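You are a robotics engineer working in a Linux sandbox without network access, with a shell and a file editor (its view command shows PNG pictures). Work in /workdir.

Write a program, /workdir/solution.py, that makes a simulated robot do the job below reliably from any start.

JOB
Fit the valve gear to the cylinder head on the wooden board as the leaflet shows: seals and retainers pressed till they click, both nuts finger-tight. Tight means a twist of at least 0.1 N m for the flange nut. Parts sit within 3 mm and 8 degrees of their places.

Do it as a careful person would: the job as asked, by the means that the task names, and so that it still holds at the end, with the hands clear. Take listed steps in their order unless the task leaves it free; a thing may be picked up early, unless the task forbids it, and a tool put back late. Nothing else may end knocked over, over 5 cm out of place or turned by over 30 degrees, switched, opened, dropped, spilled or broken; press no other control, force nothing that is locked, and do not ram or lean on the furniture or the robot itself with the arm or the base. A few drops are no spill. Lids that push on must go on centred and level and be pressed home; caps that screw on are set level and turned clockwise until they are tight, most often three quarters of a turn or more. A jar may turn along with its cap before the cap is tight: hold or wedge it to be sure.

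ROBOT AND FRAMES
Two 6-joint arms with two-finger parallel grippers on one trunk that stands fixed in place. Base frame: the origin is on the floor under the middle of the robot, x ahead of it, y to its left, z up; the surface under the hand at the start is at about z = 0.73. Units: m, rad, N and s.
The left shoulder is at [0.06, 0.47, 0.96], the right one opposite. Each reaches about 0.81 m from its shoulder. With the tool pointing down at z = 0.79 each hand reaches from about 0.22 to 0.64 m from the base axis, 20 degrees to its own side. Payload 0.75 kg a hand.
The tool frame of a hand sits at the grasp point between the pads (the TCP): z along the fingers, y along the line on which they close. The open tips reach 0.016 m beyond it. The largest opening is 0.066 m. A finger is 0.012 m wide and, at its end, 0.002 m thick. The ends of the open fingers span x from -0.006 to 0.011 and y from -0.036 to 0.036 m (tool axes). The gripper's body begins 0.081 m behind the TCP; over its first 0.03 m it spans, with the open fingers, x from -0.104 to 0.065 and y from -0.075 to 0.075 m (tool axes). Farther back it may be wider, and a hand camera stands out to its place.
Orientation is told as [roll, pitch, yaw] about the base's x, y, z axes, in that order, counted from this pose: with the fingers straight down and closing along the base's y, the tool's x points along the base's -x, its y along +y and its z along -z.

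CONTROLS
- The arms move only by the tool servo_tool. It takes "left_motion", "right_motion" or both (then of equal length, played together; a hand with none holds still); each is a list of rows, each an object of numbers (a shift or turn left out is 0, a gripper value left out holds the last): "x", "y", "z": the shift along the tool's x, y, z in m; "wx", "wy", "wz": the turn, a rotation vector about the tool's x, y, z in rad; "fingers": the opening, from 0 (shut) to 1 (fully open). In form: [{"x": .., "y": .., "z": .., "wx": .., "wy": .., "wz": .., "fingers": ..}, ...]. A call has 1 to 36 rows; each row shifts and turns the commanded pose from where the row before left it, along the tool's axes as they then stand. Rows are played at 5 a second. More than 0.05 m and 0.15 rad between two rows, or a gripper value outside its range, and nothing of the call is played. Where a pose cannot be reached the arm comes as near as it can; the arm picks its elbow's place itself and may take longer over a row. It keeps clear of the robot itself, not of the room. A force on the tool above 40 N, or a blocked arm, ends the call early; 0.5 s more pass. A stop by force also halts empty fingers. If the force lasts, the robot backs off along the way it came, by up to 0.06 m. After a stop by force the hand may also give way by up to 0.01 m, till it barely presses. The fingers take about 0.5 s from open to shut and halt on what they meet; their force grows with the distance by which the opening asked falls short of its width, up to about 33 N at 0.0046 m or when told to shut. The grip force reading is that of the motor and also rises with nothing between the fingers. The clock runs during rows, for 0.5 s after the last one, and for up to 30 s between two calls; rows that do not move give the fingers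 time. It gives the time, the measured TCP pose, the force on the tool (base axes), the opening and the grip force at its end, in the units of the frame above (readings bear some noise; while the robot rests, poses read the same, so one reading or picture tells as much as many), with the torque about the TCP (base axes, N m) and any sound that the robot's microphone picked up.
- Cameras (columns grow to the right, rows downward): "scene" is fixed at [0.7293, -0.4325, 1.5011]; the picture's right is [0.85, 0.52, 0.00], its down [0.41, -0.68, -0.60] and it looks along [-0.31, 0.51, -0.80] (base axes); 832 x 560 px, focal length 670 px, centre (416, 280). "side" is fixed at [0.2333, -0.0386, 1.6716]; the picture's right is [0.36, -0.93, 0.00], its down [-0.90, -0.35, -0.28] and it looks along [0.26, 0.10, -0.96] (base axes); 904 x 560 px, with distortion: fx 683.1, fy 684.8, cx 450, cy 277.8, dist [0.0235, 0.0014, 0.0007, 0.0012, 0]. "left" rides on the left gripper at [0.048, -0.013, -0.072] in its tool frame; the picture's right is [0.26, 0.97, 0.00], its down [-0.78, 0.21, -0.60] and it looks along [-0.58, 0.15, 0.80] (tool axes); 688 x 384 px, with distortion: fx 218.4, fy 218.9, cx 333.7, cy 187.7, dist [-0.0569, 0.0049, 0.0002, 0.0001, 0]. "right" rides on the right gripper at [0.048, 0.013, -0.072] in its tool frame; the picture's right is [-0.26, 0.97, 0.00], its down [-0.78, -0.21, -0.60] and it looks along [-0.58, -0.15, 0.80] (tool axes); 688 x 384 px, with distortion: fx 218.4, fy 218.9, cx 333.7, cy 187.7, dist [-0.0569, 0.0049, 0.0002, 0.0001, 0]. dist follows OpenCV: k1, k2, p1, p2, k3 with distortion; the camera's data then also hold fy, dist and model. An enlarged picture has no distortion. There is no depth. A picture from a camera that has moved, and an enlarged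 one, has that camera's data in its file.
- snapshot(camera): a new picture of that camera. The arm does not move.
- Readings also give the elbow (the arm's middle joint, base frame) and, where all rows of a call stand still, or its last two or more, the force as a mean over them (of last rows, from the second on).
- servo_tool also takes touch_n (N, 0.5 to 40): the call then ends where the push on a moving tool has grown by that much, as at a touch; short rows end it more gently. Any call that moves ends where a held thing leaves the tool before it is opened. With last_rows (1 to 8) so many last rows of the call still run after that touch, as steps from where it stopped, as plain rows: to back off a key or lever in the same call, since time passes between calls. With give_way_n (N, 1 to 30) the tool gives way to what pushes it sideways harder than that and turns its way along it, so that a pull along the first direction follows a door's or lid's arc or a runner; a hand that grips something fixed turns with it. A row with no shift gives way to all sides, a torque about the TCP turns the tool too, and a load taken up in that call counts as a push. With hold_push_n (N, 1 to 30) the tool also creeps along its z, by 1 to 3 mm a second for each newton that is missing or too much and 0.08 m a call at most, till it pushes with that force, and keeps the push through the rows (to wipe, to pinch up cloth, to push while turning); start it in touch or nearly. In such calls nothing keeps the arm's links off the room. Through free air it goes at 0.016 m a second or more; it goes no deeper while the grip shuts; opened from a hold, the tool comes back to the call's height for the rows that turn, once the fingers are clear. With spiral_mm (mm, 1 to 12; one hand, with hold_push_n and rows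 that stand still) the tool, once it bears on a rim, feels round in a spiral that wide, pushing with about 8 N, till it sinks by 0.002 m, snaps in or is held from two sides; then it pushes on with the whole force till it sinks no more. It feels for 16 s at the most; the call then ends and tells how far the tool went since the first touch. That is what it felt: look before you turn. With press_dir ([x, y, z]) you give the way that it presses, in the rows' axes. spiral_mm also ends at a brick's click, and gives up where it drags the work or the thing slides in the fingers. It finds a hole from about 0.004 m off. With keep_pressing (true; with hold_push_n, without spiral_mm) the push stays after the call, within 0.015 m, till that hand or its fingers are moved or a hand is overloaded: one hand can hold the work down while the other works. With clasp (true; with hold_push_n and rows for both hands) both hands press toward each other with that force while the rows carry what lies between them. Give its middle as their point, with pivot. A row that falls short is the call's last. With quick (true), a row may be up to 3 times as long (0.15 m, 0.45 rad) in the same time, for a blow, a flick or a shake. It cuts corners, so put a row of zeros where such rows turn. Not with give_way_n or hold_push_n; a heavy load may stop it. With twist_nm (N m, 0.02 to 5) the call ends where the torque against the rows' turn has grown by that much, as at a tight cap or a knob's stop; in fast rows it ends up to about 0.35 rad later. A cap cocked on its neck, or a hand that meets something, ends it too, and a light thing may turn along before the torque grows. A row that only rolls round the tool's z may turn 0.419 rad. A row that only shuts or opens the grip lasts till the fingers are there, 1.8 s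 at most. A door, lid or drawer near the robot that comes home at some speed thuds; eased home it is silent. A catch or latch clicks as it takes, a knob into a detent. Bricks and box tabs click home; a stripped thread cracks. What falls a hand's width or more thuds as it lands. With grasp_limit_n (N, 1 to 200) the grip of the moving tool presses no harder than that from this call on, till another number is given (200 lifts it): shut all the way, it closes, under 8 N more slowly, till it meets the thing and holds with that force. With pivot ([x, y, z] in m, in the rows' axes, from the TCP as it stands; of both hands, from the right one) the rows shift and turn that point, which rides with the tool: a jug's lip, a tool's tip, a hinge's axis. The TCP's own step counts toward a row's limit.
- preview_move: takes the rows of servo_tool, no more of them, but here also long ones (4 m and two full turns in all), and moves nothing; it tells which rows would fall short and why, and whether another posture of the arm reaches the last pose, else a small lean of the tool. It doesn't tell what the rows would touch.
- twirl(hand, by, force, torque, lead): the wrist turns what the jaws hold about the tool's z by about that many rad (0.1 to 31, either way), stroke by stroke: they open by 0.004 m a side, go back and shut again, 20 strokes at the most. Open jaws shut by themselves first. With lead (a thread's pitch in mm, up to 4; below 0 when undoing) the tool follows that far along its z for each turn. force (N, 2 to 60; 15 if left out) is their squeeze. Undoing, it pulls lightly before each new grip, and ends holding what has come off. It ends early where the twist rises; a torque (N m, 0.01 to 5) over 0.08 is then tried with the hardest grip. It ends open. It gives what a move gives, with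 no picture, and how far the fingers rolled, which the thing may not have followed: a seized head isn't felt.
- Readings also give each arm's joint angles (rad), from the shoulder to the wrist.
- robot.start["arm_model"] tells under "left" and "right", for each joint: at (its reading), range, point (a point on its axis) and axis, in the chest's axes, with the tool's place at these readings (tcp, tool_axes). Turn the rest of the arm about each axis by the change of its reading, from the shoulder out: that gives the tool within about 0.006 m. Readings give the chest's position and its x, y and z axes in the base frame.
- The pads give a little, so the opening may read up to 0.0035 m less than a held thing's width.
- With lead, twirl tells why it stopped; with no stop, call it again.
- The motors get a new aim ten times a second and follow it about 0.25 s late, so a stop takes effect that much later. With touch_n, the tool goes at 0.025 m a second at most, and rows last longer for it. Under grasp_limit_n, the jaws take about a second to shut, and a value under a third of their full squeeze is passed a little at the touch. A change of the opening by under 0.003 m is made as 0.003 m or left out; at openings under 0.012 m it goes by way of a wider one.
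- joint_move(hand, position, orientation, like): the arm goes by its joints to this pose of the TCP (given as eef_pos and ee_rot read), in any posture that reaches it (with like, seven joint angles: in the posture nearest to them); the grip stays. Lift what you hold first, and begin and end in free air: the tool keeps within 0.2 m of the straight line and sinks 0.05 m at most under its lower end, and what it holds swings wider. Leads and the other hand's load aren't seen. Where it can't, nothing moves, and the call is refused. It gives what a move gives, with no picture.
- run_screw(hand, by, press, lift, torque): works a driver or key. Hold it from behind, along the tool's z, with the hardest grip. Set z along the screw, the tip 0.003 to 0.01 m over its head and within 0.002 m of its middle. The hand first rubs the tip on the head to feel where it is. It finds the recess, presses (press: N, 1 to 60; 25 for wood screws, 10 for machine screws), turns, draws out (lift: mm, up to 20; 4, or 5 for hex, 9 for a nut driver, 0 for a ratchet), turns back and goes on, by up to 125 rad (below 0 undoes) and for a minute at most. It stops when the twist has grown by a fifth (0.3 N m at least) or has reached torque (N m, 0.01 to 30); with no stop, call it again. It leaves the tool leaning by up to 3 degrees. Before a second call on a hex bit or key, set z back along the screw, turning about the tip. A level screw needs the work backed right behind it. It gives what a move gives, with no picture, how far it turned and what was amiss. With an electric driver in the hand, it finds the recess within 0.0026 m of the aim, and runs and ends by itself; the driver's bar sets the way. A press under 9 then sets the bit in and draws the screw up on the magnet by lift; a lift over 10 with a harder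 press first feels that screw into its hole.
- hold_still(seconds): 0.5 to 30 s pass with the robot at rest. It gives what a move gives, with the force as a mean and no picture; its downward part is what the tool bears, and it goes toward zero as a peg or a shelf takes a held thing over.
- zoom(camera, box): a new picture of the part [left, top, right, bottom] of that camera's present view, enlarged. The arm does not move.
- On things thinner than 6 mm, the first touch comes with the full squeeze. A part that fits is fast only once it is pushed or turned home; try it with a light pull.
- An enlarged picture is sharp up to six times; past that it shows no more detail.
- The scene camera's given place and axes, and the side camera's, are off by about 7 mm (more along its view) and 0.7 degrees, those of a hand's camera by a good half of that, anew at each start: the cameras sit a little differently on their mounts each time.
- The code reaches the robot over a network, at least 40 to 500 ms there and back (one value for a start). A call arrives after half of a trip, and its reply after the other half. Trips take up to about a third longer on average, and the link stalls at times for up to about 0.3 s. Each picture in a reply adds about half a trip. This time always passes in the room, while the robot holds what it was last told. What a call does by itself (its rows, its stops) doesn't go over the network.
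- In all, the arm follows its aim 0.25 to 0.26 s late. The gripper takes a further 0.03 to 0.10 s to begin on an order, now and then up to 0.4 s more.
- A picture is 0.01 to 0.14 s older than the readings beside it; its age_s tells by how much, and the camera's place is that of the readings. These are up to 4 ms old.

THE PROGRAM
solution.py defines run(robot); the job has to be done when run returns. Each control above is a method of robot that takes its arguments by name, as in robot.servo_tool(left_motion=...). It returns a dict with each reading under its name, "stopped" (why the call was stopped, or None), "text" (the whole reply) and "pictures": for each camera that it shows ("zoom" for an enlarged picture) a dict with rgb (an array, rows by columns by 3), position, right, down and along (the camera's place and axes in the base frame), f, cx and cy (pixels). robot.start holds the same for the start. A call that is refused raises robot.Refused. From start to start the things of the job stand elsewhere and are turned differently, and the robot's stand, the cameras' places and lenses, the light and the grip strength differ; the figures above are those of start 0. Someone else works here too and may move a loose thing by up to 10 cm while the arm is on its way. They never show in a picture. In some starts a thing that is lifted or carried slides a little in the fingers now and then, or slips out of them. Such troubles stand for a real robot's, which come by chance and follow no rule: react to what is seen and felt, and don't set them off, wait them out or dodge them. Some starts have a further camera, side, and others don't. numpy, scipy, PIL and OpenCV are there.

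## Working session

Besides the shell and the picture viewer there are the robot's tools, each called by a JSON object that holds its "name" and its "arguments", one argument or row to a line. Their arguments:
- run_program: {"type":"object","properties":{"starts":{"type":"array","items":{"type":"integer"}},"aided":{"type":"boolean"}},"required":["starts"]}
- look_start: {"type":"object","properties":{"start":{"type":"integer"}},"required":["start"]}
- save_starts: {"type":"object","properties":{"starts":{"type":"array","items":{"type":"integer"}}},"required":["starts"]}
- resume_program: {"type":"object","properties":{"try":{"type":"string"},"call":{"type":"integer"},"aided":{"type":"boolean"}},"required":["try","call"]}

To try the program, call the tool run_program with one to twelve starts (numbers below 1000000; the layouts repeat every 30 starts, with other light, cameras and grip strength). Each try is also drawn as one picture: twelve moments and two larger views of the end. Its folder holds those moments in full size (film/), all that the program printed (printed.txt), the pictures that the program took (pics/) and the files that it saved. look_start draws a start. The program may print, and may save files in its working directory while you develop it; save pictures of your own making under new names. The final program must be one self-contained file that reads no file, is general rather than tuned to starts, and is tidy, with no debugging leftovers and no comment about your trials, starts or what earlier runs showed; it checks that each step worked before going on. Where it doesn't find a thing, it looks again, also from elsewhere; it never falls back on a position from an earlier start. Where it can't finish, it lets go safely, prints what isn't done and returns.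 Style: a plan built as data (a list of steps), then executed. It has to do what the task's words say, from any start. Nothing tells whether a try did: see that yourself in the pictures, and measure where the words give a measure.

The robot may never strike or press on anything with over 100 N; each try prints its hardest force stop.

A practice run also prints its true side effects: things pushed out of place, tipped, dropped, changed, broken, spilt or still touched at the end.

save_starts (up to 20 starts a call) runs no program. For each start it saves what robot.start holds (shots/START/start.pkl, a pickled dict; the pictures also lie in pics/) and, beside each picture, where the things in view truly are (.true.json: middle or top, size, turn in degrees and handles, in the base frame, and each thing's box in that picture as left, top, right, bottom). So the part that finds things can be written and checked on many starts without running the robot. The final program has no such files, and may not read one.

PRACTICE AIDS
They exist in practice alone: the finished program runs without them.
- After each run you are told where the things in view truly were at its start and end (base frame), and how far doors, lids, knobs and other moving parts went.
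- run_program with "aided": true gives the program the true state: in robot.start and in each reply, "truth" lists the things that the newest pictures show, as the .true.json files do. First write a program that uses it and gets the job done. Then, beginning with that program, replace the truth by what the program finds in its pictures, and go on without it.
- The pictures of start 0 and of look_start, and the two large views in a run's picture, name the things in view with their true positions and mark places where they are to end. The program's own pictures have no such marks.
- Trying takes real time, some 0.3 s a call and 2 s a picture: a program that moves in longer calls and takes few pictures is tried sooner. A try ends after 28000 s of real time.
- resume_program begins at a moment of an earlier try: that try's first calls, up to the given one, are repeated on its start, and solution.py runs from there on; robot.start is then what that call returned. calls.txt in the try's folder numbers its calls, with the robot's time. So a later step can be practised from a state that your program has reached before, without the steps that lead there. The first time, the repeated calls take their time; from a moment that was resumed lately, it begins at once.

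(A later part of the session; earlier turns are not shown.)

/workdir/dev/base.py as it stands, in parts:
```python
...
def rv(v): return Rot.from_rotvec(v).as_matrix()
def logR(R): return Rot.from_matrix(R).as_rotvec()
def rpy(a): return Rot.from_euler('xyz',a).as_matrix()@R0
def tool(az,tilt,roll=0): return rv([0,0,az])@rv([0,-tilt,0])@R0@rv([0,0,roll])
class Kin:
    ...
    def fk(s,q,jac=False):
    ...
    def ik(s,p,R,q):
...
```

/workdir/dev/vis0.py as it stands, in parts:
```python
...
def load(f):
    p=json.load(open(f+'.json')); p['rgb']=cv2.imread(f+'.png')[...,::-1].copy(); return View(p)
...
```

View /workdir/v/m1.png

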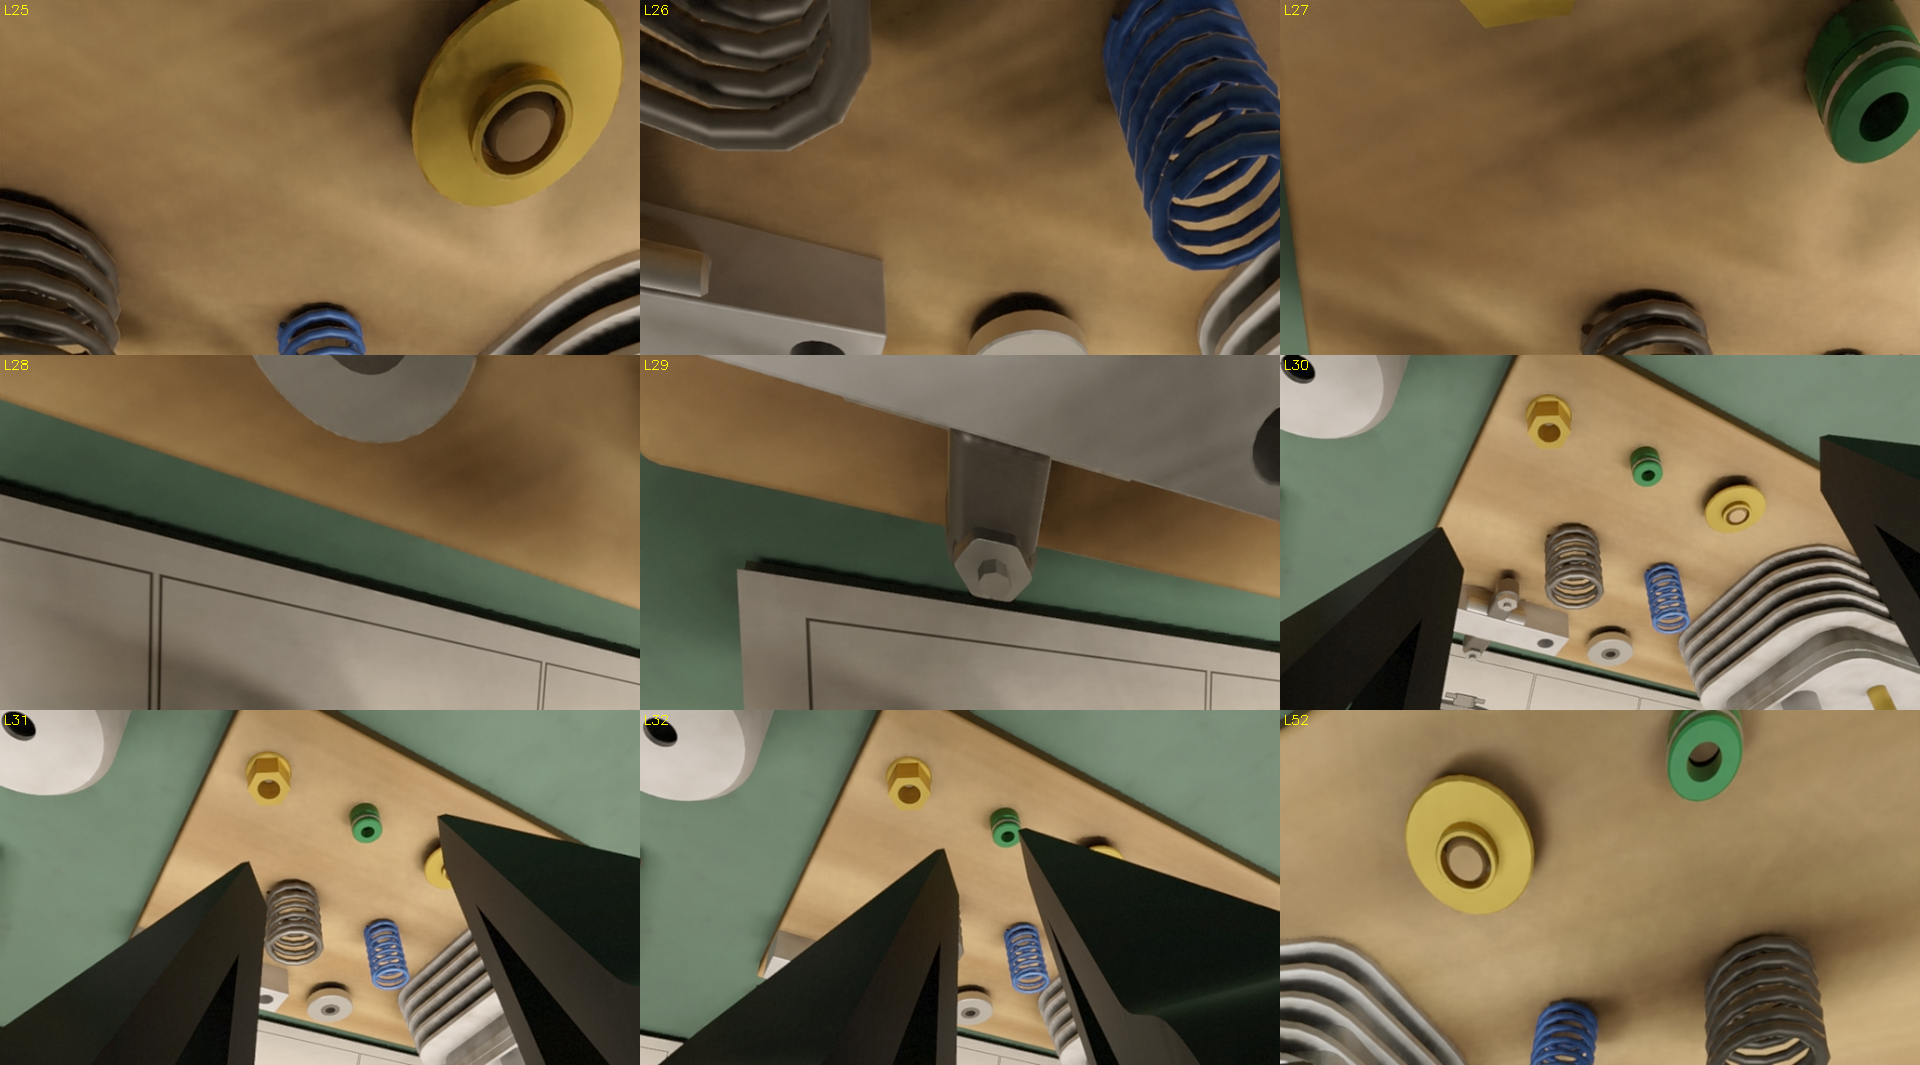

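```bash
cd /workdir; cat dev/e4.py; cat dev/e5.py; cat dev/t9.py; cat dev/plot.py; python3 - <<'E'
import pickle
st,LOG=pickle.load(open('runs/007_start12/log.pkl','rb'))
print({k:(v if k not in('pictures','arm_model','text') else '..') for k,v in st.items()})
print(st['arm_model']['left'])
print({k:v for k,v in st['pictures']['left'].items() if k!='rgb'})
print({k:v for k,v in LOG[10]['r']['pictures']['zoom'].items() if k!='rgb'})
E
```

```text
def run(robot):
    A={h:Arm(robot,h) for h in('left','right')}; rng=np.random.default_rng(2); LOG=[]
    print(robot.preview_move(left_motion=[{'z':0.01}])['text']); print(robot.preview_move(left_motion=[{'x':-0.4}])['text'])
    for P,t in (([.50,.12,.93],.55),([.50,.14,.82],.45)):
        for h,a in A.items():
            sg=1 if h=='left' else -1; R=tool(-sg*.7,t); p=np.array(P)*[1,sg,1]+[0,.015,0]
            r=robot.joint_move(hand=h,position=list(p),orientation=list(Rot.from_matrix(R@R0.T).as_euler('xyz'))); a.read(r); a.cp,a.cR=p,R; a.q0=a.k.ik(p,R,a.q)[0]; a.qc=a.q0.copy()
            a.band=np.array([3.5,20,8,4,5,4])*1e-3; a.dir=np.ones(6); a.z=np.zeros(6)
        for i in range(45):
            kw={}
            for h,a in A.items():
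                if i%9==0: a.dir=-a.dir if i else rng.choice([-1,1],6); d=a.dir*a.band*1.7
                else: d=a.dir*rng.choice([0,.5,1,1,2,2,4,8],6)*1e-3
                a.qc=a.qc+d; kw[h+'_motion']=a.rows(*a.k.fk(a.qc),v=.04)+[{'x':0.}]*2
            n=max(map(len,kw.values())); kw={k:v+[{'x':0.}]*(n-len(v)) for k,v in kw.items()}
            r=robot.servo_tool(**kw)
            for h,a in A.items(): a.read(r); LOG.append((h,a.qc.copy(),r))
    pickle.dump(({k:v for k,v in robot.start.items() if k!='pictures'},LOG),open('log.pkl','wb'))
def run(robot):
    A={h:Arm(robot,h) for h in('left','right')}; LOG=[]
    for h,a in A.items():
        sg=1 if h=='left' else -1; R=tool(-sg*.7,.55); p=np.array([.50,.12,.93])*[1,sg,1]+[0,.015,0]
        a.go(p,R); a.qc=a.k.ik(p,R,a.q)[0]
    for j in range(5):
        for i in range(44):
            kw={}
            for h,a in A.items():
                d=(.001 if h=='left' else .002)*(1 if i<26 else -1)*(2 if j>2 else 1)
                if j==1 and i in(0,26): d=np.sign(d)*(.012 if i==0 else .03)
                a.qc=a.qc+np.eye(6)[j]*d; kw[h+'_motion']=a.rows(*a.k.fk(a.qc),v=.04)+[{'x':0.}]*1
            r=robot.servo_tool(**kw)
            for h,a in A.items(): a.read(r); LOG.append((h,a.qc.copy(),r))
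    pickle.dump(({k:v for k,v in robot.start.items() if k!='pictures'},LOG),open('log.pkl','wb'))
from base import *
from plot import plot
st,LOG=pickle.load(open('/workdir/runs/009_start1/log.pkl','rb')); rows=[]
for h in('left','right'):
  k=Kin(st,h); L=[l for l in LOG if l[0]==h]; col=[]
  for j in range(5):
    S=L[j*44:j*44+44]; Q=np.array([np.array(r[h+'_joint angles'])[k.J] for _,_,r in S]); C=np.array([l[1] for l in S]); P=np.array([r[h+'_eef_pos'] for _,_,r in S])
    J=k.fk(Q[0],True)[2][:3,j]; o=[i for i in range(6) if i!=j]
    col.append(plot([(C[:,j]-C[0,j])*1e3,(P-P[0])@J/(J@J)*1e3,(Q[:,j]-Q[0,j])*1e3]+[(Q[:,i]-Q[0,i])*1e3 for i in o[:4]],w=700,h=240,title=f'{h} j{j+1} cmd(black) pos(red) q(green)'))
  rows.append(np.vstack(col))
cv2.imwrite('/workdir/v/a.png',np.hstack(rows))
import numpy as np,cv2
def plot(series,w=520,h=260,title=''):
    im=np.full((h,w,3),255,np.uint8); lo=min(np.min(s) for s in series); hi=max(np.max(s) for s in series); n=max(map(len,series))
    cols=[(0,0,0),(0,0,255),(0,160,0),(255,0,0),(200,0,200),(0,160,200),(120,120,0)]
    Y=lambda y:h-12-(y-lo)/(hi-lo+1e-9)*(h-30)
    st=10**np.floor(np.log10((hi-lo+1e-9)/3)); st*=1 if (hi-lo)/st<9 else 2 if (hi-lo)/st<18 else 5
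    for y in np.arange(np.ceil(lo/st)*st,hi,st): cv2.line(im,(0,int(Y(y))),(w,int(Y(y))),(220,220,220)); cv2.putText(im,'%g'%round(y,5),(0,int(Y(y))),0,.35,(0,0,0))
    for s,c in zip(series,cols):
        p=np.c_[25+np.arange(len(s))/n*(w-30),Y(np.array(s))].astype(np.int32); cv2.polylines(im,[p],False,c,1,cv2.LINE_AA)
        if n<120: [cv2.circle(im,tuple(map(int,q)),2,c,-1) for q in p]
    cv2.putText(im,title,(40,12),0,.45,(0,0,0)); return im
{'stopped': None, 'text': '..', 't': 0.0, 'left_eef_pos': [0.3312, 0.1254, 1.0416], 'left_ee_rot': [0.01, 0.007, 0.0], 'left_contact_force': [0.4, 1.1, -0.8], 'left_ft_torque': [-0.05, 0.0, 0.06], 'left_grip_width': 0.0659, 'left_grip_force': 0.1, 'left_joint angles': [0.904, 0.284, 0.0, 1.253, 0.0, 1.618, 0.902], 'left_elbow': [0.147, 0.359, 1.2311], 'right_eef_pos': [0.3149, -0.1629, 1.0983], 'right_ee_rot': [-0.009, 0.005, 0.002], 'right_contact_force': [-0.4, -0.4, -0.4], 'right_ft_torque': [0.03, 0.0, -0.02], 'right_grip_width': 0.0659, 'right_grip_force': 0.1, 'right_joint angles': [0.88, 0.155, 0.0, 1.244, -0.002, 1.752, 0.876], 'right_elbow': [0.1269, -0.3889, 1.2471], 'chest position': [0.0, -0.0002, 0.96], 'chest axes': [[1.0, 0.0004, 0.0], [-0.0004, 1.0, 0.0], [0.0, 0.0, 1.0]], 'pictures': '..', 'arm_model': '..'}
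{'at': [0.90408, 0.28449, 0.0, 1.25227, -0.00035, 1.61809, 0.90216], 'range': [[-3.05433, 3.05433], [-1.81514, 1.22173], [0.0, 0.0], [0.03491, 3.10669], [-3.05433, 3.05433], [-1.8326, 2.19911], [-3.05433, 3.05433]], 'point': [[0.06, 0.47, -0.048], [0.06, 0.47, 0.0], [0.06, 0.47, 0.0], [0.1474, 0.3589, 0.2712], [0.271, 0.2018, 0.278], [0.3328, 0.1233, 0.2814], [0.332, 0.1244, 0.1767]], 'axis': [[0.0, 0.0, -1.0], [0.7858, 0.6184, 0.0], [0.0, 0.0, 0.0], [0.7858, 0.6184, 0.0], [-0.6181, 0.7854, -0.034], [0.7858, 0.6184, 0.0003], [0.008, -0.0106, 0.9999]], 'slides': [False, False, False, False, False, False, False], 'tcp': [0.3313, 0.1254, 0.0817], 'tool_axes': [[-1.0, 0.0011, 0.0072], [0.0012, 0.9999, 0.0106], [-0.0072, 0.0106, -0.9999]]}
{'position': array([0.2833, 0.1113, 1.1143]), 'right': array([-0.2545,  0.967 ,  0.0106]), 'down': array([0.7806, 0.1989, 0.5927]), 'along': array([ 0.571 ,  0.1592, -0.8054]), 'f': 218.4, 'cx': 333.7, 'cy': 187.7, 'fy': 218.9, 'dist': array([-0.0569,  0.0049,  0.0002,  0.0001,  0.    ]), 'model': 'radial', 'age_s': 0.037}
{'position': array([ 0.4871, -0.0316,  0.973 ]), 'right': array([-0.6071,  0.7823,  0.1392]), 'down': array([0.3843, 0.1358, 0.9131]), 'along': array([ 0.6956,  0.6078, -0.3831]), 'f': 422.8, 'cx': 408.1, 'cy': 396.9, 'age_s': 0.041}
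```

```bash
cd /workdir/dev; cat > t10.py <<'E'
from base import *
from plot import plot
np.set_printoptions(precision=3)
for f in ('008_start1','008_start2','009_start1'):
  st,LOG=pickle.load(open(f'/workdir/runs/{f}/log.pkl','rb'))
  for h in('left','right'):
    k=Kin(st,h); L=[l for l in LOG if l[0]==h]
    if f[:3]=='008': L=L[1:45]
    E=[];T=[];Q2=[]
    for _,qc,r in L:
        q=np.array(r[h+'_joint angles'])[k.J]; p,R,J=k.fk(q,True)
        A=np.vstack([J[:3]/1e-4,J[3:]/1e-3,np.eye(6)/7e-4]); b=np.r_[(r[h+'_eef_pos']-p)/1e-4,logR(rpy(r[h+'_ee_rot'])@R.T)/1e-3,np.zeros(6)]
        q=q+np.linalg.lstsq(A,b,rcond=None)[0]
        E.append(qc-q); T.append(J.T@np.r_[r[h+'_contact_force'],r[h+'_ft_torque']])
    E=np.array(E);T=np.array(T)
    print(f,h)
    for j in range(6):
        c=np.polyfit(E[:,j],T[:,j],1); print('  j',j+1,'kp %.1f off %.3f res %.3f'%(-c[0],c[1],np.std(T[:,j]-np.polyval(c,E[:,j]))),'e range',E[:,j].min()*1e3//.1/10,E[:,j].max()*1e3//.1/10,'T range %.2f %.2f'%(T[:,j].min(),T[:,j].max()))
E
python3 t10.py; python3 t9.py
```

```text
008_start1 left
  j 1 kp 111.0 off -0.054 res 0.289 e range -5.4 3.8 T range -1.00 0.84
  j 2 kp 144.5 off -2.896 res 0.652 e range -46.1 -2.4 T range -2.78 4.33
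  j 3 kp 331.5 off -1.767 res 1.225 e range -17.4 2.8 T range -2.84 3.74
  j 4 kp -3.2 off 0.007 res 0.092 e range -6.5 9.3 T range -0.19 0.30
  j 5 kp 143.2 off -0.285 res 0.607 e range -9.7 6.2 T range -1.06 1.42
  j 6 kp -0.3 off 0.016 res 0.053 e range -12.5 4.9 T range -0.08 0.09
008_start1 right
  j 1 kp 83.6 off -0.009 res 0.297 e range -5.3 3.7 T range -0.86 0.83
  j 2 kp 109.0 off -1.926 res 0.635 e range -46.7 -3.3 T range -2.32 3.79
  j 3 kp 114.8 off -0.027 res 1.217 e range -15.0 3.1 T range -2.64 2.96
  j 4 kp -2.4 off -0.018 res 0.077 e range -6.2 10.7 T range -0.23 0.16
  j 5 kp 64.7 off -0.108 res 0.514 e range -16.9 3.7 T range -1.48 1.70
  j 6 kp 6.1 off -0.010 res 0.045 e range -7.9 7.7 T range -0.11 0.11
008_start2 left
  j 1 kp 83.0 off -0.048 res 0.361 e range -3.7 3.2 T range -0.77 0.78
  j 2 kp 140.9 off -2.897 res 0.615 e range -48.3 -3.1 T range -3.39 4.46
  j 3 kp 280.4 off -1.767 res 1.194 e range -17.5 4.8 T range -3.10 3.15
  j 4 kp -1.4 off -0.029 res 0.087 e range -5.8 9.3 T range -0.18 0.13
  j 5 kp 114.9 off -0.269 res 0.453 e range -10.3 6.2 T range -1.16 1.06
  j 6 kp 2.1 off -0.011 res 0.033 e range -9.5 8.4 T range -0.09 0.06
008_start2 right
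  j 1 kp 89.0 off 0.129 res 0.374 e range -4.7 4.9 T range -0.91 1.25
  j 2 kp 111.8 off -2.100 res 0.650 e range -47.9 -3.6 T range -2.43 3.39
  j 3 kp 159.1 off -0.667 res 1.279 e range -16.3 -0.1 T range -2.04 2.67
  j 4 kp 5.1 off -0.001 res 0.088 e range -9.5 8.8 T range -0.12 0.21
  j 5 kp 12.1 off -0.026 res 0.567 e range -11.4 5.6 T range -1.31 1.56
  j 6 kp 8.2 off 0.011 res 0.051 e range -6.0 8.5 T range -0.13 0.12
009_start1 left
  j 1 kp 57.8 off 0.012 res 0.377 e range -5.2 3.3 T range -0.93 1.03
  j 2 kp 65.5 off -0.295 res 0.702 e range -28.8 12.2 T range -2.25 2.65
  j 3 kp 168.4 off -0.392 res 1.366 e range -6.4 10.3 T range -4.35 3.88
  j 4 kp 2.6 off -0.036 res 0.072 e range -21.4 -1.8 T range -0.19 0.19
  j 5 kp 28.9 off -0.229 res 0.780 e range -11.1 7.3 T range -2.46 1.66
  j 6 kp 3.4 off 0.024 res 0.042 e range -1.5 16.7 T range -0.13 0.10
009_start1 right
  j 1 kp 116.0 off 0.141 res 0.338 e range -2.3 5.6 T range -1.20 0.93
  j 2 kp 57.9 off -0.027 res 0.805 e range -31.9 14.1 T range -2.01 2.82
  j 3 kp 216.9 off 0.370 res 1.647 e range -5.8 9.4 T range -4.07 3.33
  j 4 kp 3.0 off -0.009 res 0.083 e range -13.8 5.3 T range -0.23 0.26
  j 5 kp 101.1 off -0.428 res 0.876 e range -18.5 5.2 T range -2.40 1.87
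  j 6 kp 1.9 off 0.012 res 0.040 e range -7.7 12.8 T range -0.08 0.09
```

View /workdir/v/a.png

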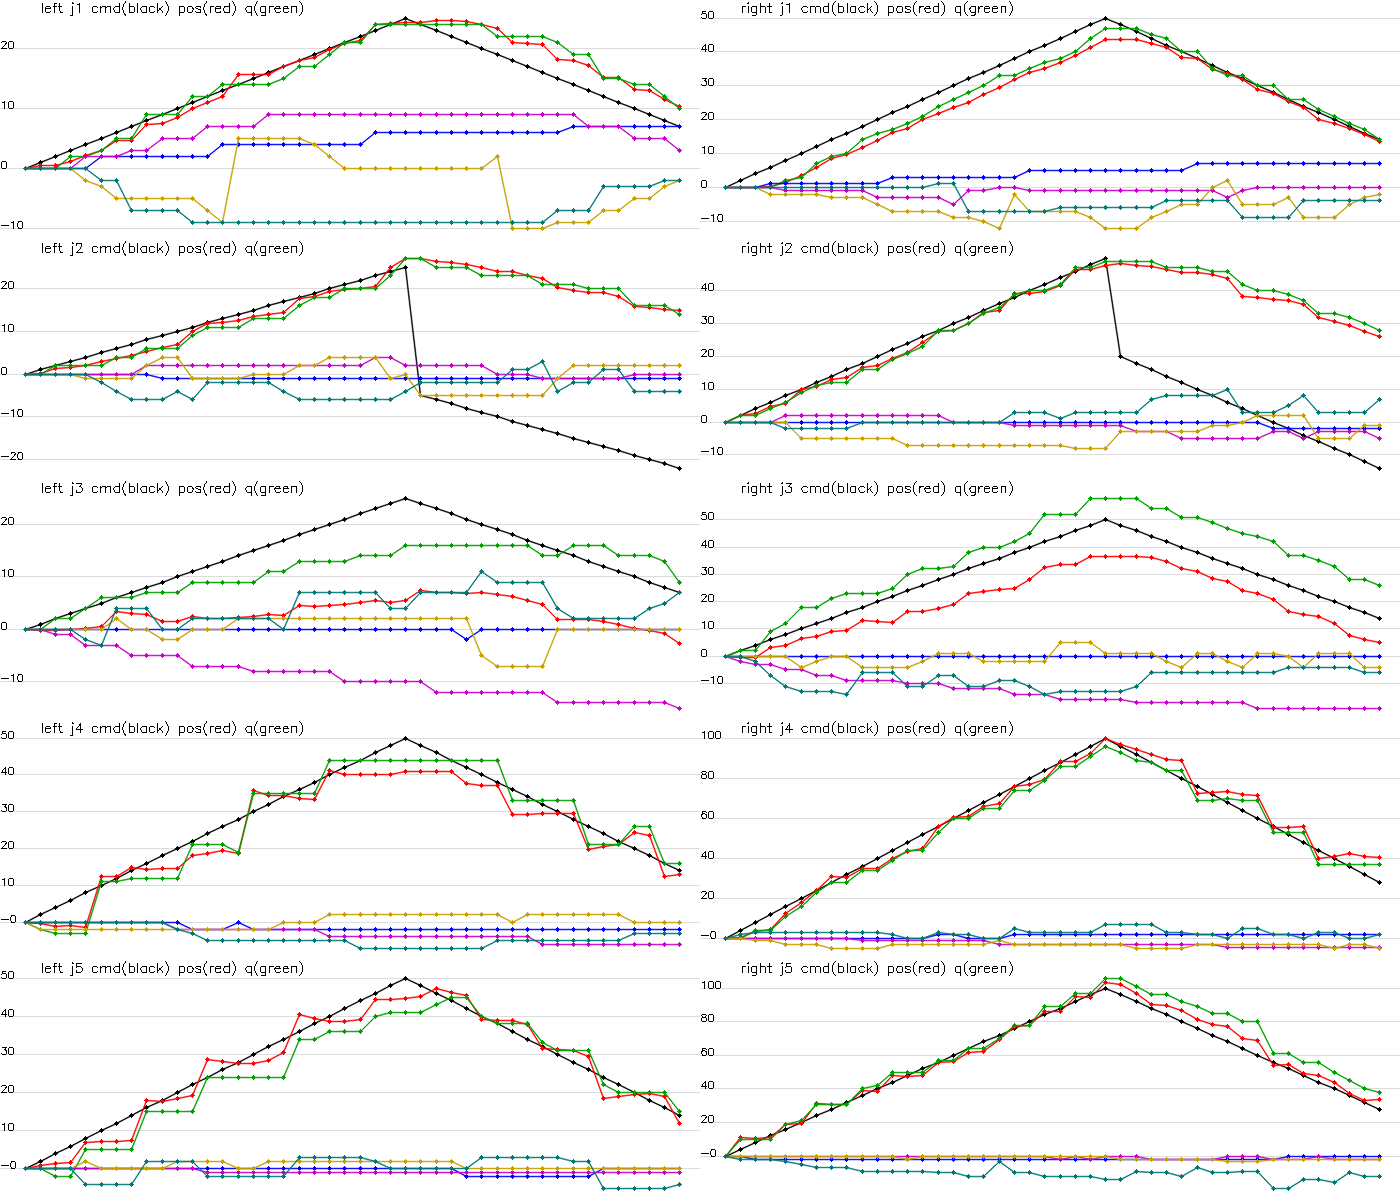

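```bash
cd /workdir/dev; cat > t11.py <<'E'
from base import *
from plot import plot
import itertools
st,LOG=pickle.load(open('/workdir/runs/009_start1/log.pkl','rb'))
def qest(k,h,r):
    q=np.array(r[h+'_joint angles'])[k.J]; p,R,J=k.fk(q,True)
    A=np.vstack([J[:3]/1e-4,J[3:]/1e-3,np.eye(6)/7e-4]); b=np.r_[(r[h+'_eef_pos']-p)/1e-4,logR(rpy(r[h+'_ee_rot'])@R.T)/1e-3,np.zeros(6)]
    return q+np.linalg.lstsq(A,b,rcond=None)[0]
for h in('left','right'):
    k=Kin(st,h); L=[l for l in LOG if l[0]==h]
    print(h,L[0][1])
    for a,b in((0,24),(132,156),(176,196)) if h=='left' else ():
      for i in range(a,b):
        _,qc,r=L[i]; q=qest(k,h,r); p,R,J=k.fk(qc,True); e=np.r_[r[h+'_eef_pos']-p,logR(rpy(r[h+'_ee_rot'])@R.T)]
        print(i,' '.join('%6.1f'%x for x in (q-qc)*1e3),'|',' '.join('%5.1f'%x for x in e*1e3),'|',r[h+'_contact_force'],r[h+'_ft_torque'])
E
python3 t11.py
```

```text
left [ 0.6407  0.3979  1.5596  0.0531  0.6364 -0.095 ]
0   -1.6  -10.9   -2.8   14.8    7.5   -8.2 |  -0.7  -0.7   6.4 -11.7   0.7  -0.8 | [-1.6, 1.8, 3.6] [0.1, 0.19, -0.03]
1   -2.3  -11.0   -2.6   14.9    7.7   -8.1 |  -0.5  -0.3   6.4 -11.7   0.7   0.2 | [-1.9, 2.4, 3.2] [0.08, 0.12, 0.0]
2   -3.2  -10.9   -2.4   14.9    7.6   -8.1 |  -0.3   0.1   6.2 -11.7   0.7   1.2 | [-2.0, 2.6, 3.1] [0.09, 0.15, -0.05]
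3   -3.4  -10.3   -2.4   14.4    7.8   -4.2 |  -0.2   0.3   5.9 -11.0   2.7   4.7 | [0.2, 1.6, 2.9] [0.07, 0.21, -0.03]
4   -3.3   -9.9   -1.6   13.0    6.9   -2.9 |  -0.1   0.3   5.4 -11.0   2.7   5.7 | [0.7, -0.9, 2.3] [0.07, 0.28, 0.02]
5   -3.2   -9.3   -1.2   12.4    5.5   -2.5 |  -0.1   0.3   5.1 -11.0   2.8   6.7 | [0.7, 0.2, 3.6] [0.09, 0.33, 0.0]
6   -2.1   -9.0   -0.9   10.1    6.0    0.9 |  -0.4   0.2   4.8  -9.7   4.3   5.7 | [1.2, -0.3, 3.0] [0.04, 0.24, -0.01]
7   -2.9   -8.7   -0.1    9.9    0.3   -4.1 |   0.5   0.1   4.9 -10.4  -3.0   3.3 | [4.7, -2.0, 4.0] [0.2, 0.28, -0.01]
8   -1.2   -8.7    1.0    9.6    1.0   -4.1 |  -0.5  -0.3   4.4  -9.1  -1.5   1.3 | [2.3, -0.1, 3.9] [0.13, 0.24, -0.01]
9   -2.0   -8.9    2.1    9.7    0.4   -4.1 |  -0.3   0.2   4.1  -9.1  -1.5   2.3 | [1.6, 0.0, 2.1] [0.11, 0.18, -0.04]
10   -2.1   -7.7    1.7    9.8   -0.2   -4.1 |  -0.1   0.0   3.6  -9.1  -1.4   2.3 | [1.4, 0.7, 2.8] [0.07, 0.22, -0.02]
11   -1.4   -8.2    3.2    9.8   -0.7   -3.0 |  -0.6   0.1   3.4  -9.1   1.2   2.3 | [1.4, -0.7, 3.0] [0.1, 0.29, 0.03]
12   -1.1   -8.2    4.2    8.3   -1.4   -0.9 |  -0.7   0.1   3.1  -9.1   1.2   3.3 | [2.9, -1.3, 4.5] [0.13, 0.3, -0.03]
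13   -0.8   -7.1    4.0    6.5   -1.6    1.3 |  -0.7   0.1   2.6  -9.1   1.2   4.3 | [2.3, -0.1, 3.9] [0.04, 0.18, 0.0]
14   -1.1   -7.5    4.7   20.1   -1.0  -13.0 |  -1.8  -0.8   2.6 -12.3   4.0  -2.3 | [-1.2, 0.5, 1.8] [0.0, -0.1, -0.06]
15   -2.1   -7.2    4.8   20.1   -1.1  -13.0 |  -1.5  -0.4   2.4 -12.3   4.0  -1.3 | [-1.7, 1.1, 1.8] [-0.01, -0.07, -0.01]
16   -3.0   -7.4    5.6   20.2   -1.3  -12.9 |  -1.2   0.0   2.3 -11.0   5.5  -0.3 | [-1.2, 0.6, 0.8] [0.01, -0.03, -0.03]
17   -2.7   -6.7    5.3   20.1   -1.8  -10.7 |  -1.2  -0.2   2.0 -11.0   5.5   2.7 | [-3.1, 3.4, 0.2] [-0.07, -0.01, 0.04]
18   -2.7   -6.5    5.3   20.0   -1.8   -9.7 |  -1.2  -0.2   1.9 -11.6   6.1   3.1 | [1.1, 0.0, 2.1] [0.02, 0.15, -0.04]
19   -3.0   -7.0    5.7   19.0   -1.5   -7.9 |  -1.2   0.1   2.0 -11.6   6.1   4.1 | [0.1, 0.0, 1.3] [-0.11, 0.02, -0.01]
20   -2.2   -7.0    5.9   16.8   -1.5   -4.1 |  -1.4   0.1   1.9 -11.6   6.1   5.1 | [-3.0, 4.0, 0.5] [-0.15, -0.06, 0.04]
21   -1.7   -6.1    5.6   15.1   -2.0   -2.6 |  -1.2  -0.1   1.5 -11.0   5.6   6.7 | [-2.1, 3.0, -0.1] [-0.1, -0.04, 0.01]
22   -2.3   -6.0    5.7   15.1   -1.7   -8.1 |  -1.1   0.2   1.4  -9.0   5.2   0.7 | [1.9, -0.9, 1.7] [0.05, 0.02, 0.02]
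23   -0.6   -5.6    5.7   15.2   -1.3   -7.6 |  -1.8  -0.4   1.2  -8.3   6.0   0.7 | [-0.9, 1.6, 1.7] [-0.07, 0.02, -0.01]
132   -0.3   12.7    1.0   12.9    7.7  -10.0 |  -2.4   0.0  -8.1   7.8  22.4  -4.0 | [-3.0, 0.9, -3.0] [-0.09, -0.11, 0.0]
133    0.0   12.8   -0.6    8.7    7.7   -1.0 |  -1.8   0.0  -7.6   6.6  20.9   2.2 | [-0.4, 1.6, -2.5] [-0.04, 0.06, 0.0]
134   -0.1   12.8   -1.0    5.9    7.6    1.4 |  -1.5   0.2  -7.4   8.1  19.8   4.5 | [0.3, 1.0, -2.7] [-0.06, 0.07, 0.0]
135   -0.0   12.5   -1.4    3.9    7.6    1.4 |  -1.3   0.3  -7.1   9.5  18.6   3.7 | [0.9, -1.2, -0.6] [0.19, 0.15, -0.01]
136   -0.1   12.2   -1.1    1.8    7.3    1.1 |  -1.1   0.6  -7.0   9.7  16.0   1.9 | [0.8, -0.1, -0.2] [0.17, 0.17, -0.05]
137    0.0   12.2   -1.4   13.3    7.4   -4.6 |  -1.9  -0.6  -6.8   3.9  20.9  -0.5 | [2.4, -2.0, -0.8] [0.14, 0.11, -0.03]
138    0.0   12.0   -1.3   11.3    7.1   -4.6 |  -1.8  -0.4  -6.8   4.1  18.3  -1.3 | [4.4, -2.9, -0.9] [0.18, 0.19, -0.02]
139    0.1   11.9   -1.2   10.9    7.1   -5.8 |  -1.8  -0.4  -6.8   4.9  17.7  -0.6 | [3.6, -2.4, -0.2] [0.19, 0.22, -0.11]
140    0.0   11.9   -1.4    8.9    7.1   -5.8 |  -1.6  -0.3  -6.7   6.4  16.6  -1.4 | [3.4, -3.5, 0.2] [0.21, 0.22, -0.02]
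141    0.0   11.8   -1.4    6.9    7.2   -5.8 |  -1.4  -0.1  -6.6   7.9  15.5  -2.1 | [3.0, -3.0, 0.4] [0.21, 0.19, -0.03]
142    0.1   11.1   -0.5    4.9    5.8   -5.8 |  -1.3   0.1  -6.5   9.3  14.3  -2.9 | [-2.1, 1.4, -1.4] [0.03, 0.03, 0.01]
143   -1.2   11.1   -1.4   11.8    4.2   -4.4 |  -0.9  -0.4  -5.9   1.6  16.9   0.6 | [4.7, -2.7, 1.6] [0.16, 0.3, -0.01]
144   -1.0   10.6   -0.5    9.9    2.6   -4.4 |  -0.8  -0.2  -5.9   1.8  14.2  -0.1 | [2.9, -1.9, -0.4] [0.05, 0.24, -0.01]
145   -0.9   10.7   -0.6    7.9    2.5   -4.3 |  -0.7  -0.1  -5.9   3.2  13.1  -0.9 | [2.5, -1.6, 0.6] [0.06, 0.18, 0.02]
146   -0.6   10.6   -0.5    4.1    2.5   -2.5 |  -0.6   0.2  -5.9   5.4  11.4   0.9 | [2.3, -2.5, 0.7] [0.01, 0.18, 0.02]
147   -0.6   10.5   -0.8   18.4    2.7  -10.8 |  -1.5  -1.3  -5.6  -1.8  17.3  -1.7 | [2.7, -2.5, 0.8] [0.16, 0.06, -0.03]
148   -0.8   10.6   -0.8   16.3    2.7  -10.8 |  -1.3  -1.0  -5.6  -0.4  16.2  -2.4 | [3.7, -2.0, 0.0] [0.18, 0.09, -0.04]
149   -0.8   10.0    0.2   14.4    2.2  -10.9 |  -1.2  -0.7  -5.6   1.1  15.0  -3.2 | [6.0, -4.9, 0.3] [0.17, 0.17, -0.04]
150   -0.9   10.1    0.3   12.3    2.2  -10.9 |  -1.1  -0.4  -5.8   2.6  13.9  -4.0 | [6.2, -3.6, -0.1] [0.14, 0.15, -0.02]
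151   -1.0    9.8    0.6   10.3    2.4  -10.9 |  -1.1  -0.1  -5.8   4.0  12.8  -4.7 | [5.7, -4.5, 0.1] [0.13, 0.12, -0.03]
152   -1.0    9.1    2.5   16.7    1.8  -11.2 |  -1.7  -0.5  -6.0   0.8  15.4  -2.1 | [1.9, -2.5, -0.6] [0.18, 0.16, -0.07]
153   -1.3    9.0    2.4   14.9    1.9  -11.3 |  -1.5  -0.2  -5.9   0.9  15.3  -3.9 | [3.0, -1.9, 0.0] [0.21, 0.1, -0.1]
154   -1.2    8.8    3.0   12.5    0.5   -8.1 |  -1.4  -0.0  -5.9   3.0  13.7  -0.2 | [2.0, -1.8, -0.3] [0.09, 0.14, -0.07]
155   -1.2    8.7    3.0   10.9    0.6   -8.4 |  -1.2   0.1  -5.9   2.5  14.1  -3.5 | [2.7, -1.8, -0.5] [0.11, 0.11, -0.05]
176   -1.4    6.8    0.6   15.0    1.8  -10.0 |  -1.0  -0.5  -4.1  -2.0  11.8  -1.5 | [5.6, -4.0, 1.2] [0.18, 0.24, 0.01]
177   -1.4    6.7    0.9   15.0   -0.1  -10.0 |  -0.8  -0.6  -4.0  -3.2  10.1  -1.4 | [5.2, -3.3, 1.7] [0.15, 0.22, -0.03]
178   -1.5    6.7    1.7   14.9   -3.4  -10.0 |  -0.6  -0.7  -3.8  -4.3   8.5  -1.2 | [2.8, -2.3, 0.3] [-0.02, 0.01, 0.02]
179   -1.4    6.5    1.8   15.0   -5.3  -10.0 |  -0.4  -0.9  -3.6  -5.5   6.9  -1.1 | [2.7, -2.1, -0.3] [0.0, -0.01, 0.02]
180   -1.2    6.4    1.9   11.5   -1.2   -9.6 |  -0.7  -0.4  -4.0  -0.9   9.6  -1.9 | [-0.9, 0.5, -1.0] [-0.22, -0.27, 0.04]
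181   -1.1    6.5    1.3   11.5   -2.5   -9.5 |  -0.5  -0.6  -3.7  -2.0   8.0  -1.8 | [-1.4, 1.0, -2.6] [-0.26, -0.19, 0.01]
182   -1.1    6.5    1.3   11.2   -4.5   -9.4 |  -0.2  -0.8  -3.5  -1.9   5.2  -0.6 | [1.2, -0.7, -1.0] [-0.18, -0.09, 0.03]
183   -1.2    6.4    1.4   11.0   -6.4  -10.0 |   0.1  -0.9  -3.3  -3.0   3.6  -2.5 | [2.1, 0.4, -1.1] [-0.12, -0.09, 0.01]
184   -1.3    6.6    1.4   16.5    1.8  -10.2 |  -1.4  -0.5  -4.2  -1.2  13.8  -1.4 | [-2.6, 1.3, -2.4] [-0.05, -0.18, 0.01]
185   -1.4    6.5    1.4   16.8   -0.1  -11.0 |  -1.2  -0.7  -3.9  -2.4  12.2  -1.2 | [5.2, -4.2, 1.6] [0.07, 0.12, 0.03]
186   -1.4    6.1    2.4   16.8   -2.7  -11.0 |  -1.0  -0.8  -3.8  -3.5  10.5  -1.1 | [4.1, -4.0, 0.5] [0.05, 0.11, -0.01]
187   -1.5    6.0    2.8   16.8   -4.6  -11.0 |  -0.8  -0.9  -3.7  -4.7   8.9  -1.0 | [5.8, -2.8, 1.3] [0.13, 0.21, -0.02]
188   -1.4    5.4    3.3   13.0    2.4   -9.8 |  -1.7   0.2  -4.3   0.6  12.4  -1.8 | [-5.2, 3.3, -2.4] [-0.21, -0.21, 0.0]
189   -1.5    5.3    3.1   13.0    0.4   -9.9 |  -1.3   0.0  -4.0  -0.6  10.7  -1.7 | [-1.3, 2.2, -1.5] [-0.16, -0.13, 0.06]
190   -1.4    5.6    2.3   13.0   -1.0   -9.8 |  -1.0  -0.3  -3.7  -1.7   9.1  -1.5 | [-2.1, 1.3, -1.1] [-0.17, -0.11, 0.01]
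191   -1.4    5.6    2.3   13.0   -3.0   -9.8 |  -0.7  -0.5  -3.5  -2.9   7.5  -1.4 | [2.7, -1.9, 1.2] [0.01, 0.13, -0.02]
192   -1.4    5.2    3.3   13.0   -5.5   -9.8 |  -0.5  -0.6  -3.4  -4.1   5.9  -1.2 | [2.9, -1.7, -0.2] [0.06, 0.11, -0.01]
193   -1.5    5.2    4.0   13.0   -7.4   -9.9 |  -0.4  -0.6  -3.5  -5.2   4.3  -1.1 | [9.0, -6.1, 0.9] [0.2, 0.27, -0.06]
194   -1.7    5.5    3.8   18.0    0.8  -12.8 |  -1.9  -0.3  -4.3  -2.7  13.9  -2.4 | [-4.1, 2.2, -1.7] [-0.07, -0.19, -0.04]
195   -1.8    5.3    3.5   18.0   -1.2  -12.9 |  -1.5  -0.5  -3.9  -3.9  12.3  -2.2 | [-3.1, 1.5, -1.7] [-0.07, -0.16, 0.0]
right [ 0.6926  0.4554  1.4654  0.0079  0.6714 -0.0151]
```

```bash
cd /workdir/dev; cat > arm1.py <<'E'
class Arm:
    BAND=np.array([2.3,19,5.5,2.5,2.5,2.5])*1e-3
    def __init__(s,robot,hand):
        s.robot=robot; s.h=hand; s.k=Kin(robot.start,hand); s.read(robot.start)
        s.cp,s.cR=s.p.copy(),s.R.copy(); s.aim=s.q.copy(); s.dir=np.zeros(6); s.trim=np.array([0,-8e-3,0,0,0,0])
    def read(s,r):
        h=s.h; s.r=r; q=np.array(r[h+'_joint angles'])[Kin.J]; p,R,J=s.k.fk(q,True)
        A=np.vstack([J[:3]/1e-4,J[3:]/1e-3,np.eye(6)/7e-4]); b=np.r_[(r[h+'_eef_pos']-p)/1e-4,logR(rpy(r[h+'_ee_rot'])@R.T)/1e-3,np.zeros(6)]
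        s.q=q+np.linalg.lstsq(A,b,rcond=None)[0]; s.p,s.R=s.k.fk(s.q)
    def row(s,p,R):
        s.aim,old=s.k.ik(p,R,s.aim)[0],s.aim
        s.dir=np.clip(s.dir+(s.aim-old)/s.delta,-1,1)
        p,R=s.k.fk(s.aim+s.trim+s.BAND*s.dir)
        n=int(max(1,np.ceil(np.linalg.norm(p-s.cp)/.049),np.ceil(np.linalg.norm(logR(R@s.cR.T))/.145))); d=(p-s.cp)/n; a=logR(R@s.cR.T)/n; out=[]
        for i in range(n):
            out.append(dict(zip(('x','y','z','wx','wy','wz'),map(float,np.r_[s.cR.T@d,s.cR.T@a])))); s.cR=rv(a)@s.cR
        s.cp=p; return out
    def line(s,p,R,v=.02):
        p0,R0_=s.k.fk(s.aim); a=logR(R@R0_.T); n=int(max(1,np.ceil(np.linalg.norm(p-p0)/v-1e-3),np.ceil(np.linalg.norm(a)/.1)))
        return sum([s.row(p0+(p-p0)*t,rv(a*t)@R0_) for t in np.arange(1,n+1)/n],[])
E
cat > e6.py <<'E'
def run(robot):
    A={h:Arm(robot,h) for h in('left','right')}; rng=np.random.default_rng(2); LOG=[]; Z=np.array([0,0,1.])
    def play(f,tag):
        kw={h+'_motion':f(a) for h,a in A.items()}; n=max(map(len,kw.values()))+1
        r=robot.servo_tool(**{k:v+[{'x':0.}]*(n-len(v)) for k,v in kw.items()})
        for h,a in A.items():
            a.read(r); LOG.append(dict(h=h,tag=tag,err=a.p-a.k.fk(a.aim)[0],dq=a.q-a.aim,rad=a.rad,dir=a.dir.copy(),trim=a.trim.copy(),t=r['t']))
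    for a in A.values(): a.delta=.001
    for rep in range(4):
      for P in (1,2,3,4):
        for h,a in A.items():
            sg=1 if h=='left' else -1; a.P=np.array([.52,.015+sg*.13,.89])+rng.uniform(-.015,.015,3); az=-sg*rng.uniform(.4,.9); a.T=tool(az,rng.uniform(.5,.65))
            a.rad=np.r_[(a.P-[.06,sg*.47,0])[:2],0]; a.rad/=np.linalg.norm(a.rad); a.tan=np.cross(Z,a.rad)
        play(lambda a:a.line(a.P+.03*Z,a.T)+a.line(a.P,a.T,.008),(P,0))
        for i in range(1,7):
            for a in A.values(): a.trim+=(1 if i==1 else .7)*(a.aim-a.q)
            if P==1: play(lambda a:a.line(a.P,a.T),(P,i))
            if P==2: play(lambda a:a.line(a.P+.008*Z,a.T)+a.line(a.P,a.T,.004),(P,i))
            if P==3: play(lambda a:a.line(a.P+.008*Z+.005*a.tan,a.T)+a.line(a.P,a.T,.005),(P,i))
            if P==4: play(lambda a:a.line(a.P+.012*Z+.008*a.tan,a.T)+a.line(a.P+.012*Z+.008*a.tan,a.T)+a.line(a.P+.007*Z,a.T)+a.line(a.P,a.T,.007),(P,i))
        for i in range(1,4): play(lambda a:a.line(a.P-.004*i*Z,a.T),(P,6+i))
    pickle.dump(LOG,open('log.pkl','wb'))
E
cat base.py arm1.py e6.py > ../solution.py
cat > t12.py <<'E'
import pickle,sys,glob,numpy as np
np.set_printoptions(precision=2,suppress=True,linewidth=200)
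L=sum([pickle.load(open(f,'rb')) for f in glob.glob(f'/workdir/runs/{sys.argv[1]}_*/log.pkl')],[])
for t in sorted({l['tag'] for l in L}):
    E=np.array([[l['err']@l['rad'],l['err']@np.cross([0,0,1],l['rad']),l['err'][2]] for l in L if l['tag']==t])*1e3; Q=np.array([l['dq'] for l in L if l['tag']==t])*1e3
    print(t,'mean',E.mean(0),'sd',E.std(0),'lat med %.2f max %.2f'%(np.median(np.hypot(*E.T[:2])),np.hypot(*E.T[:2]).max()),'dq sd',Q.std(0).round(1))
E
```

```text
(no output)
```

{"name": "run_program", "arguments": {
  "starts": [1,2]
}}

```text
start 1: the program ran to its end; ended at 245 s after 160 calls; force stops 0; side effects: none; picture: runs/010_start1/film.png
truly, at the start (base frame, m): spring seat middle [0.479, 0.127, 0.752], turned -90.0 degrees; inner valve spring middle [0.536, 0.127, 0.759], turned -90.0 degrees; outer valve spring middle [0.536, 0.18, 0.759], turned -90.0 degrees; spring seat middle [0.479, -0.097, 0.752], turned -90.0 degrees; inner valve spring middle [0.536, -0.097, 0.759], turned -90.0 degrees; outer valve spring middle [0.536, -0.15, 0.759], turned -90.0 degrees; rocker carrier middle [0.595, -0.168, 0.751], turned -90.0 degrees; stem seal middle [0.479, 0.175, 0.748], turned -90.0 degrees; spring retainer middle [0.597, 0.123, 0.748], turned -90.0 degrees; flange nut middle [0.479, 0.22, 0.748], turned -90.0 degrees; stem seal middle [0.479, -0.145, 0.748], turned -90.0 degrees; spring retainer middle [0.597, -0.093, 0.748], turned -90.0 degrees; flange nut middle [0.479, -0.19, 0.748], turned -90.0 degrees; float bowl middle [0.482, -0.27, 0.752], turned -90.0 degrees; lapped cylinder head middle [0.541, 0.016, 0.806], turned -90.0 degrees; parts board middle [0.539, 0.015, 0.742], turned -90.0 degrees
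truly, at the end (base frame, m): spring seat middle [0.479, 0.127, 0.752], turned -90.0 degrees; inner valve spring middle [0.536, 0.127, 0.759], turned -90.0 degrees; outer valve spring middle [0.536, 0.18, 0.759], turned -90.0 degrees; spring seat middle [0.479, -0.097, 0.752], turned -90.0 degrees; inner valve spring middle [0.536, -0.097, 0.759], turned -90.0 degrees; outer valve spring middle [0.536, -0.15, 0.759], turned -90.0 degrees; rocker carrier middle [0.595, -0.168, 0.751], turned -90.0 degrees; stem seal middle [0.479, 0.175, 0.748], turned -90.0 degrees; spring retainer middle [0.597, 0.123, 0.748], turned -90.0 degrees; flange nut middle [0.479, 0.22, 0.748], turned -90.0 degrees; stem seal middle [0.479, -0.145, 0.748], turned -90.0 degrees; spring retainer middle [0.597, -0.093, 0.748], turned -90.0 degrees; flange nut middle [0.479, -0.19, 0.748], turned -90.0 degrees; lapped cylinder head middle [0.541, 0.016, 0.806], turned -90.0 degrees; parts board middle [0.539, 0.015, 0.742], turned -90.0 degrees; float bowl middle [0.482, -0.27, 0.752], turned -90.0 degrees

start 2: the program ran to its end; ended at 247 s after 160 calls; force stops 0; side effects: none; picture: runs/010_start2/film.png
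truly, at the start (base frame, m): spring seat middle [0.479, 0.127, 0.752], turned -90.0 degrees; inner valve spring middle [0.536, 0.127, 0.759], turned -90.0 degrees; outer valve spring middle [0.536, 0.18, 0.759], turned -90.0 degrees; spring seat middle [0.479, -0.097, 0.752], turned -90.0 degrees; inner valve spring middle [0.536, -0.097, 0.759], turned -90.0 degrees; outer valve spring middle [0.536, -0.15, 0.759], turned -90.0 degrees; rocker carrier middle [0.595, -0.168, 0.751], turned -90.0 degrees; stem seal middle [0.479, 0.175, 0.748], turned -90.0 degrees; spring retainer middle [0.597, 0.123, 0.748], turned -90.0 degrees; flange nut middle [0.479, 0.22, 0.748], turned -90.0 degrees; stem seal middle [0.479, -0.145, 0.748], turned -90.0 degrees; spring retainer middle [0.597, -0.093, 0.748], turned -90.0 degrees; flange nut middle [0.479, -0.19, 0.748], turned -90.0 degrees; lapped cylinder head middle [0.541, 0.016, 0.806], turned -90.0 degrees; float bowl middle [0.482, -0.27, 0.752], turned -90.0 degrees; parts board middle [0.539, 0.015, 0.742], turned -90.0 degrees
truly, at the end (base frame, m): spring seat middle [0.479, 0.127, 0.752], turned -90.0 degrees; inner valve spring middle [0.536, 0.127, 0.759], turned -90.0 degrees; outer valve spring middle [0.536, 0.18, 0.759], turned -90.0 degrees; spring seat middle [0.479, -0.097, 0.752], turned -90.0 degrees; inner valve spring middle [0.536, -0.097, 0.759], turned -90.0 degrees; outer valve spring middle [0.536, -0.15, 0.759], turned -90.0 degrees; rocker carrier middle [0.595, -0.168, 0.751], turned -90.0 degrees; stem seal middle [0.479, 0.175, 0.748], turned -90.0 degrees; spring retainer middle [0.597, 0.123, 0.748], turned -90.0 degrees; flange nut middle [0.479, 0.22, 0.748], turned -90.0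 degrees; stem seal middle [0.479, -0.145, 0.748], turned -90.0 degrees; spring retainer middle [0.597, -0.093, 0.748], turned -90.0 degrees; flange nut middle [0.479, -0.19, 0.748], turned -90.0 degrees; lapped cylinder head middle [0.541, 0.016, 0.806], turned -90.0 degrees; parts board middle [0.539, 0.015, 0.742], turned -90.0 degrees; float bowl middle [0.482, -0.27, 0.752], turned -90.0 degrees
```

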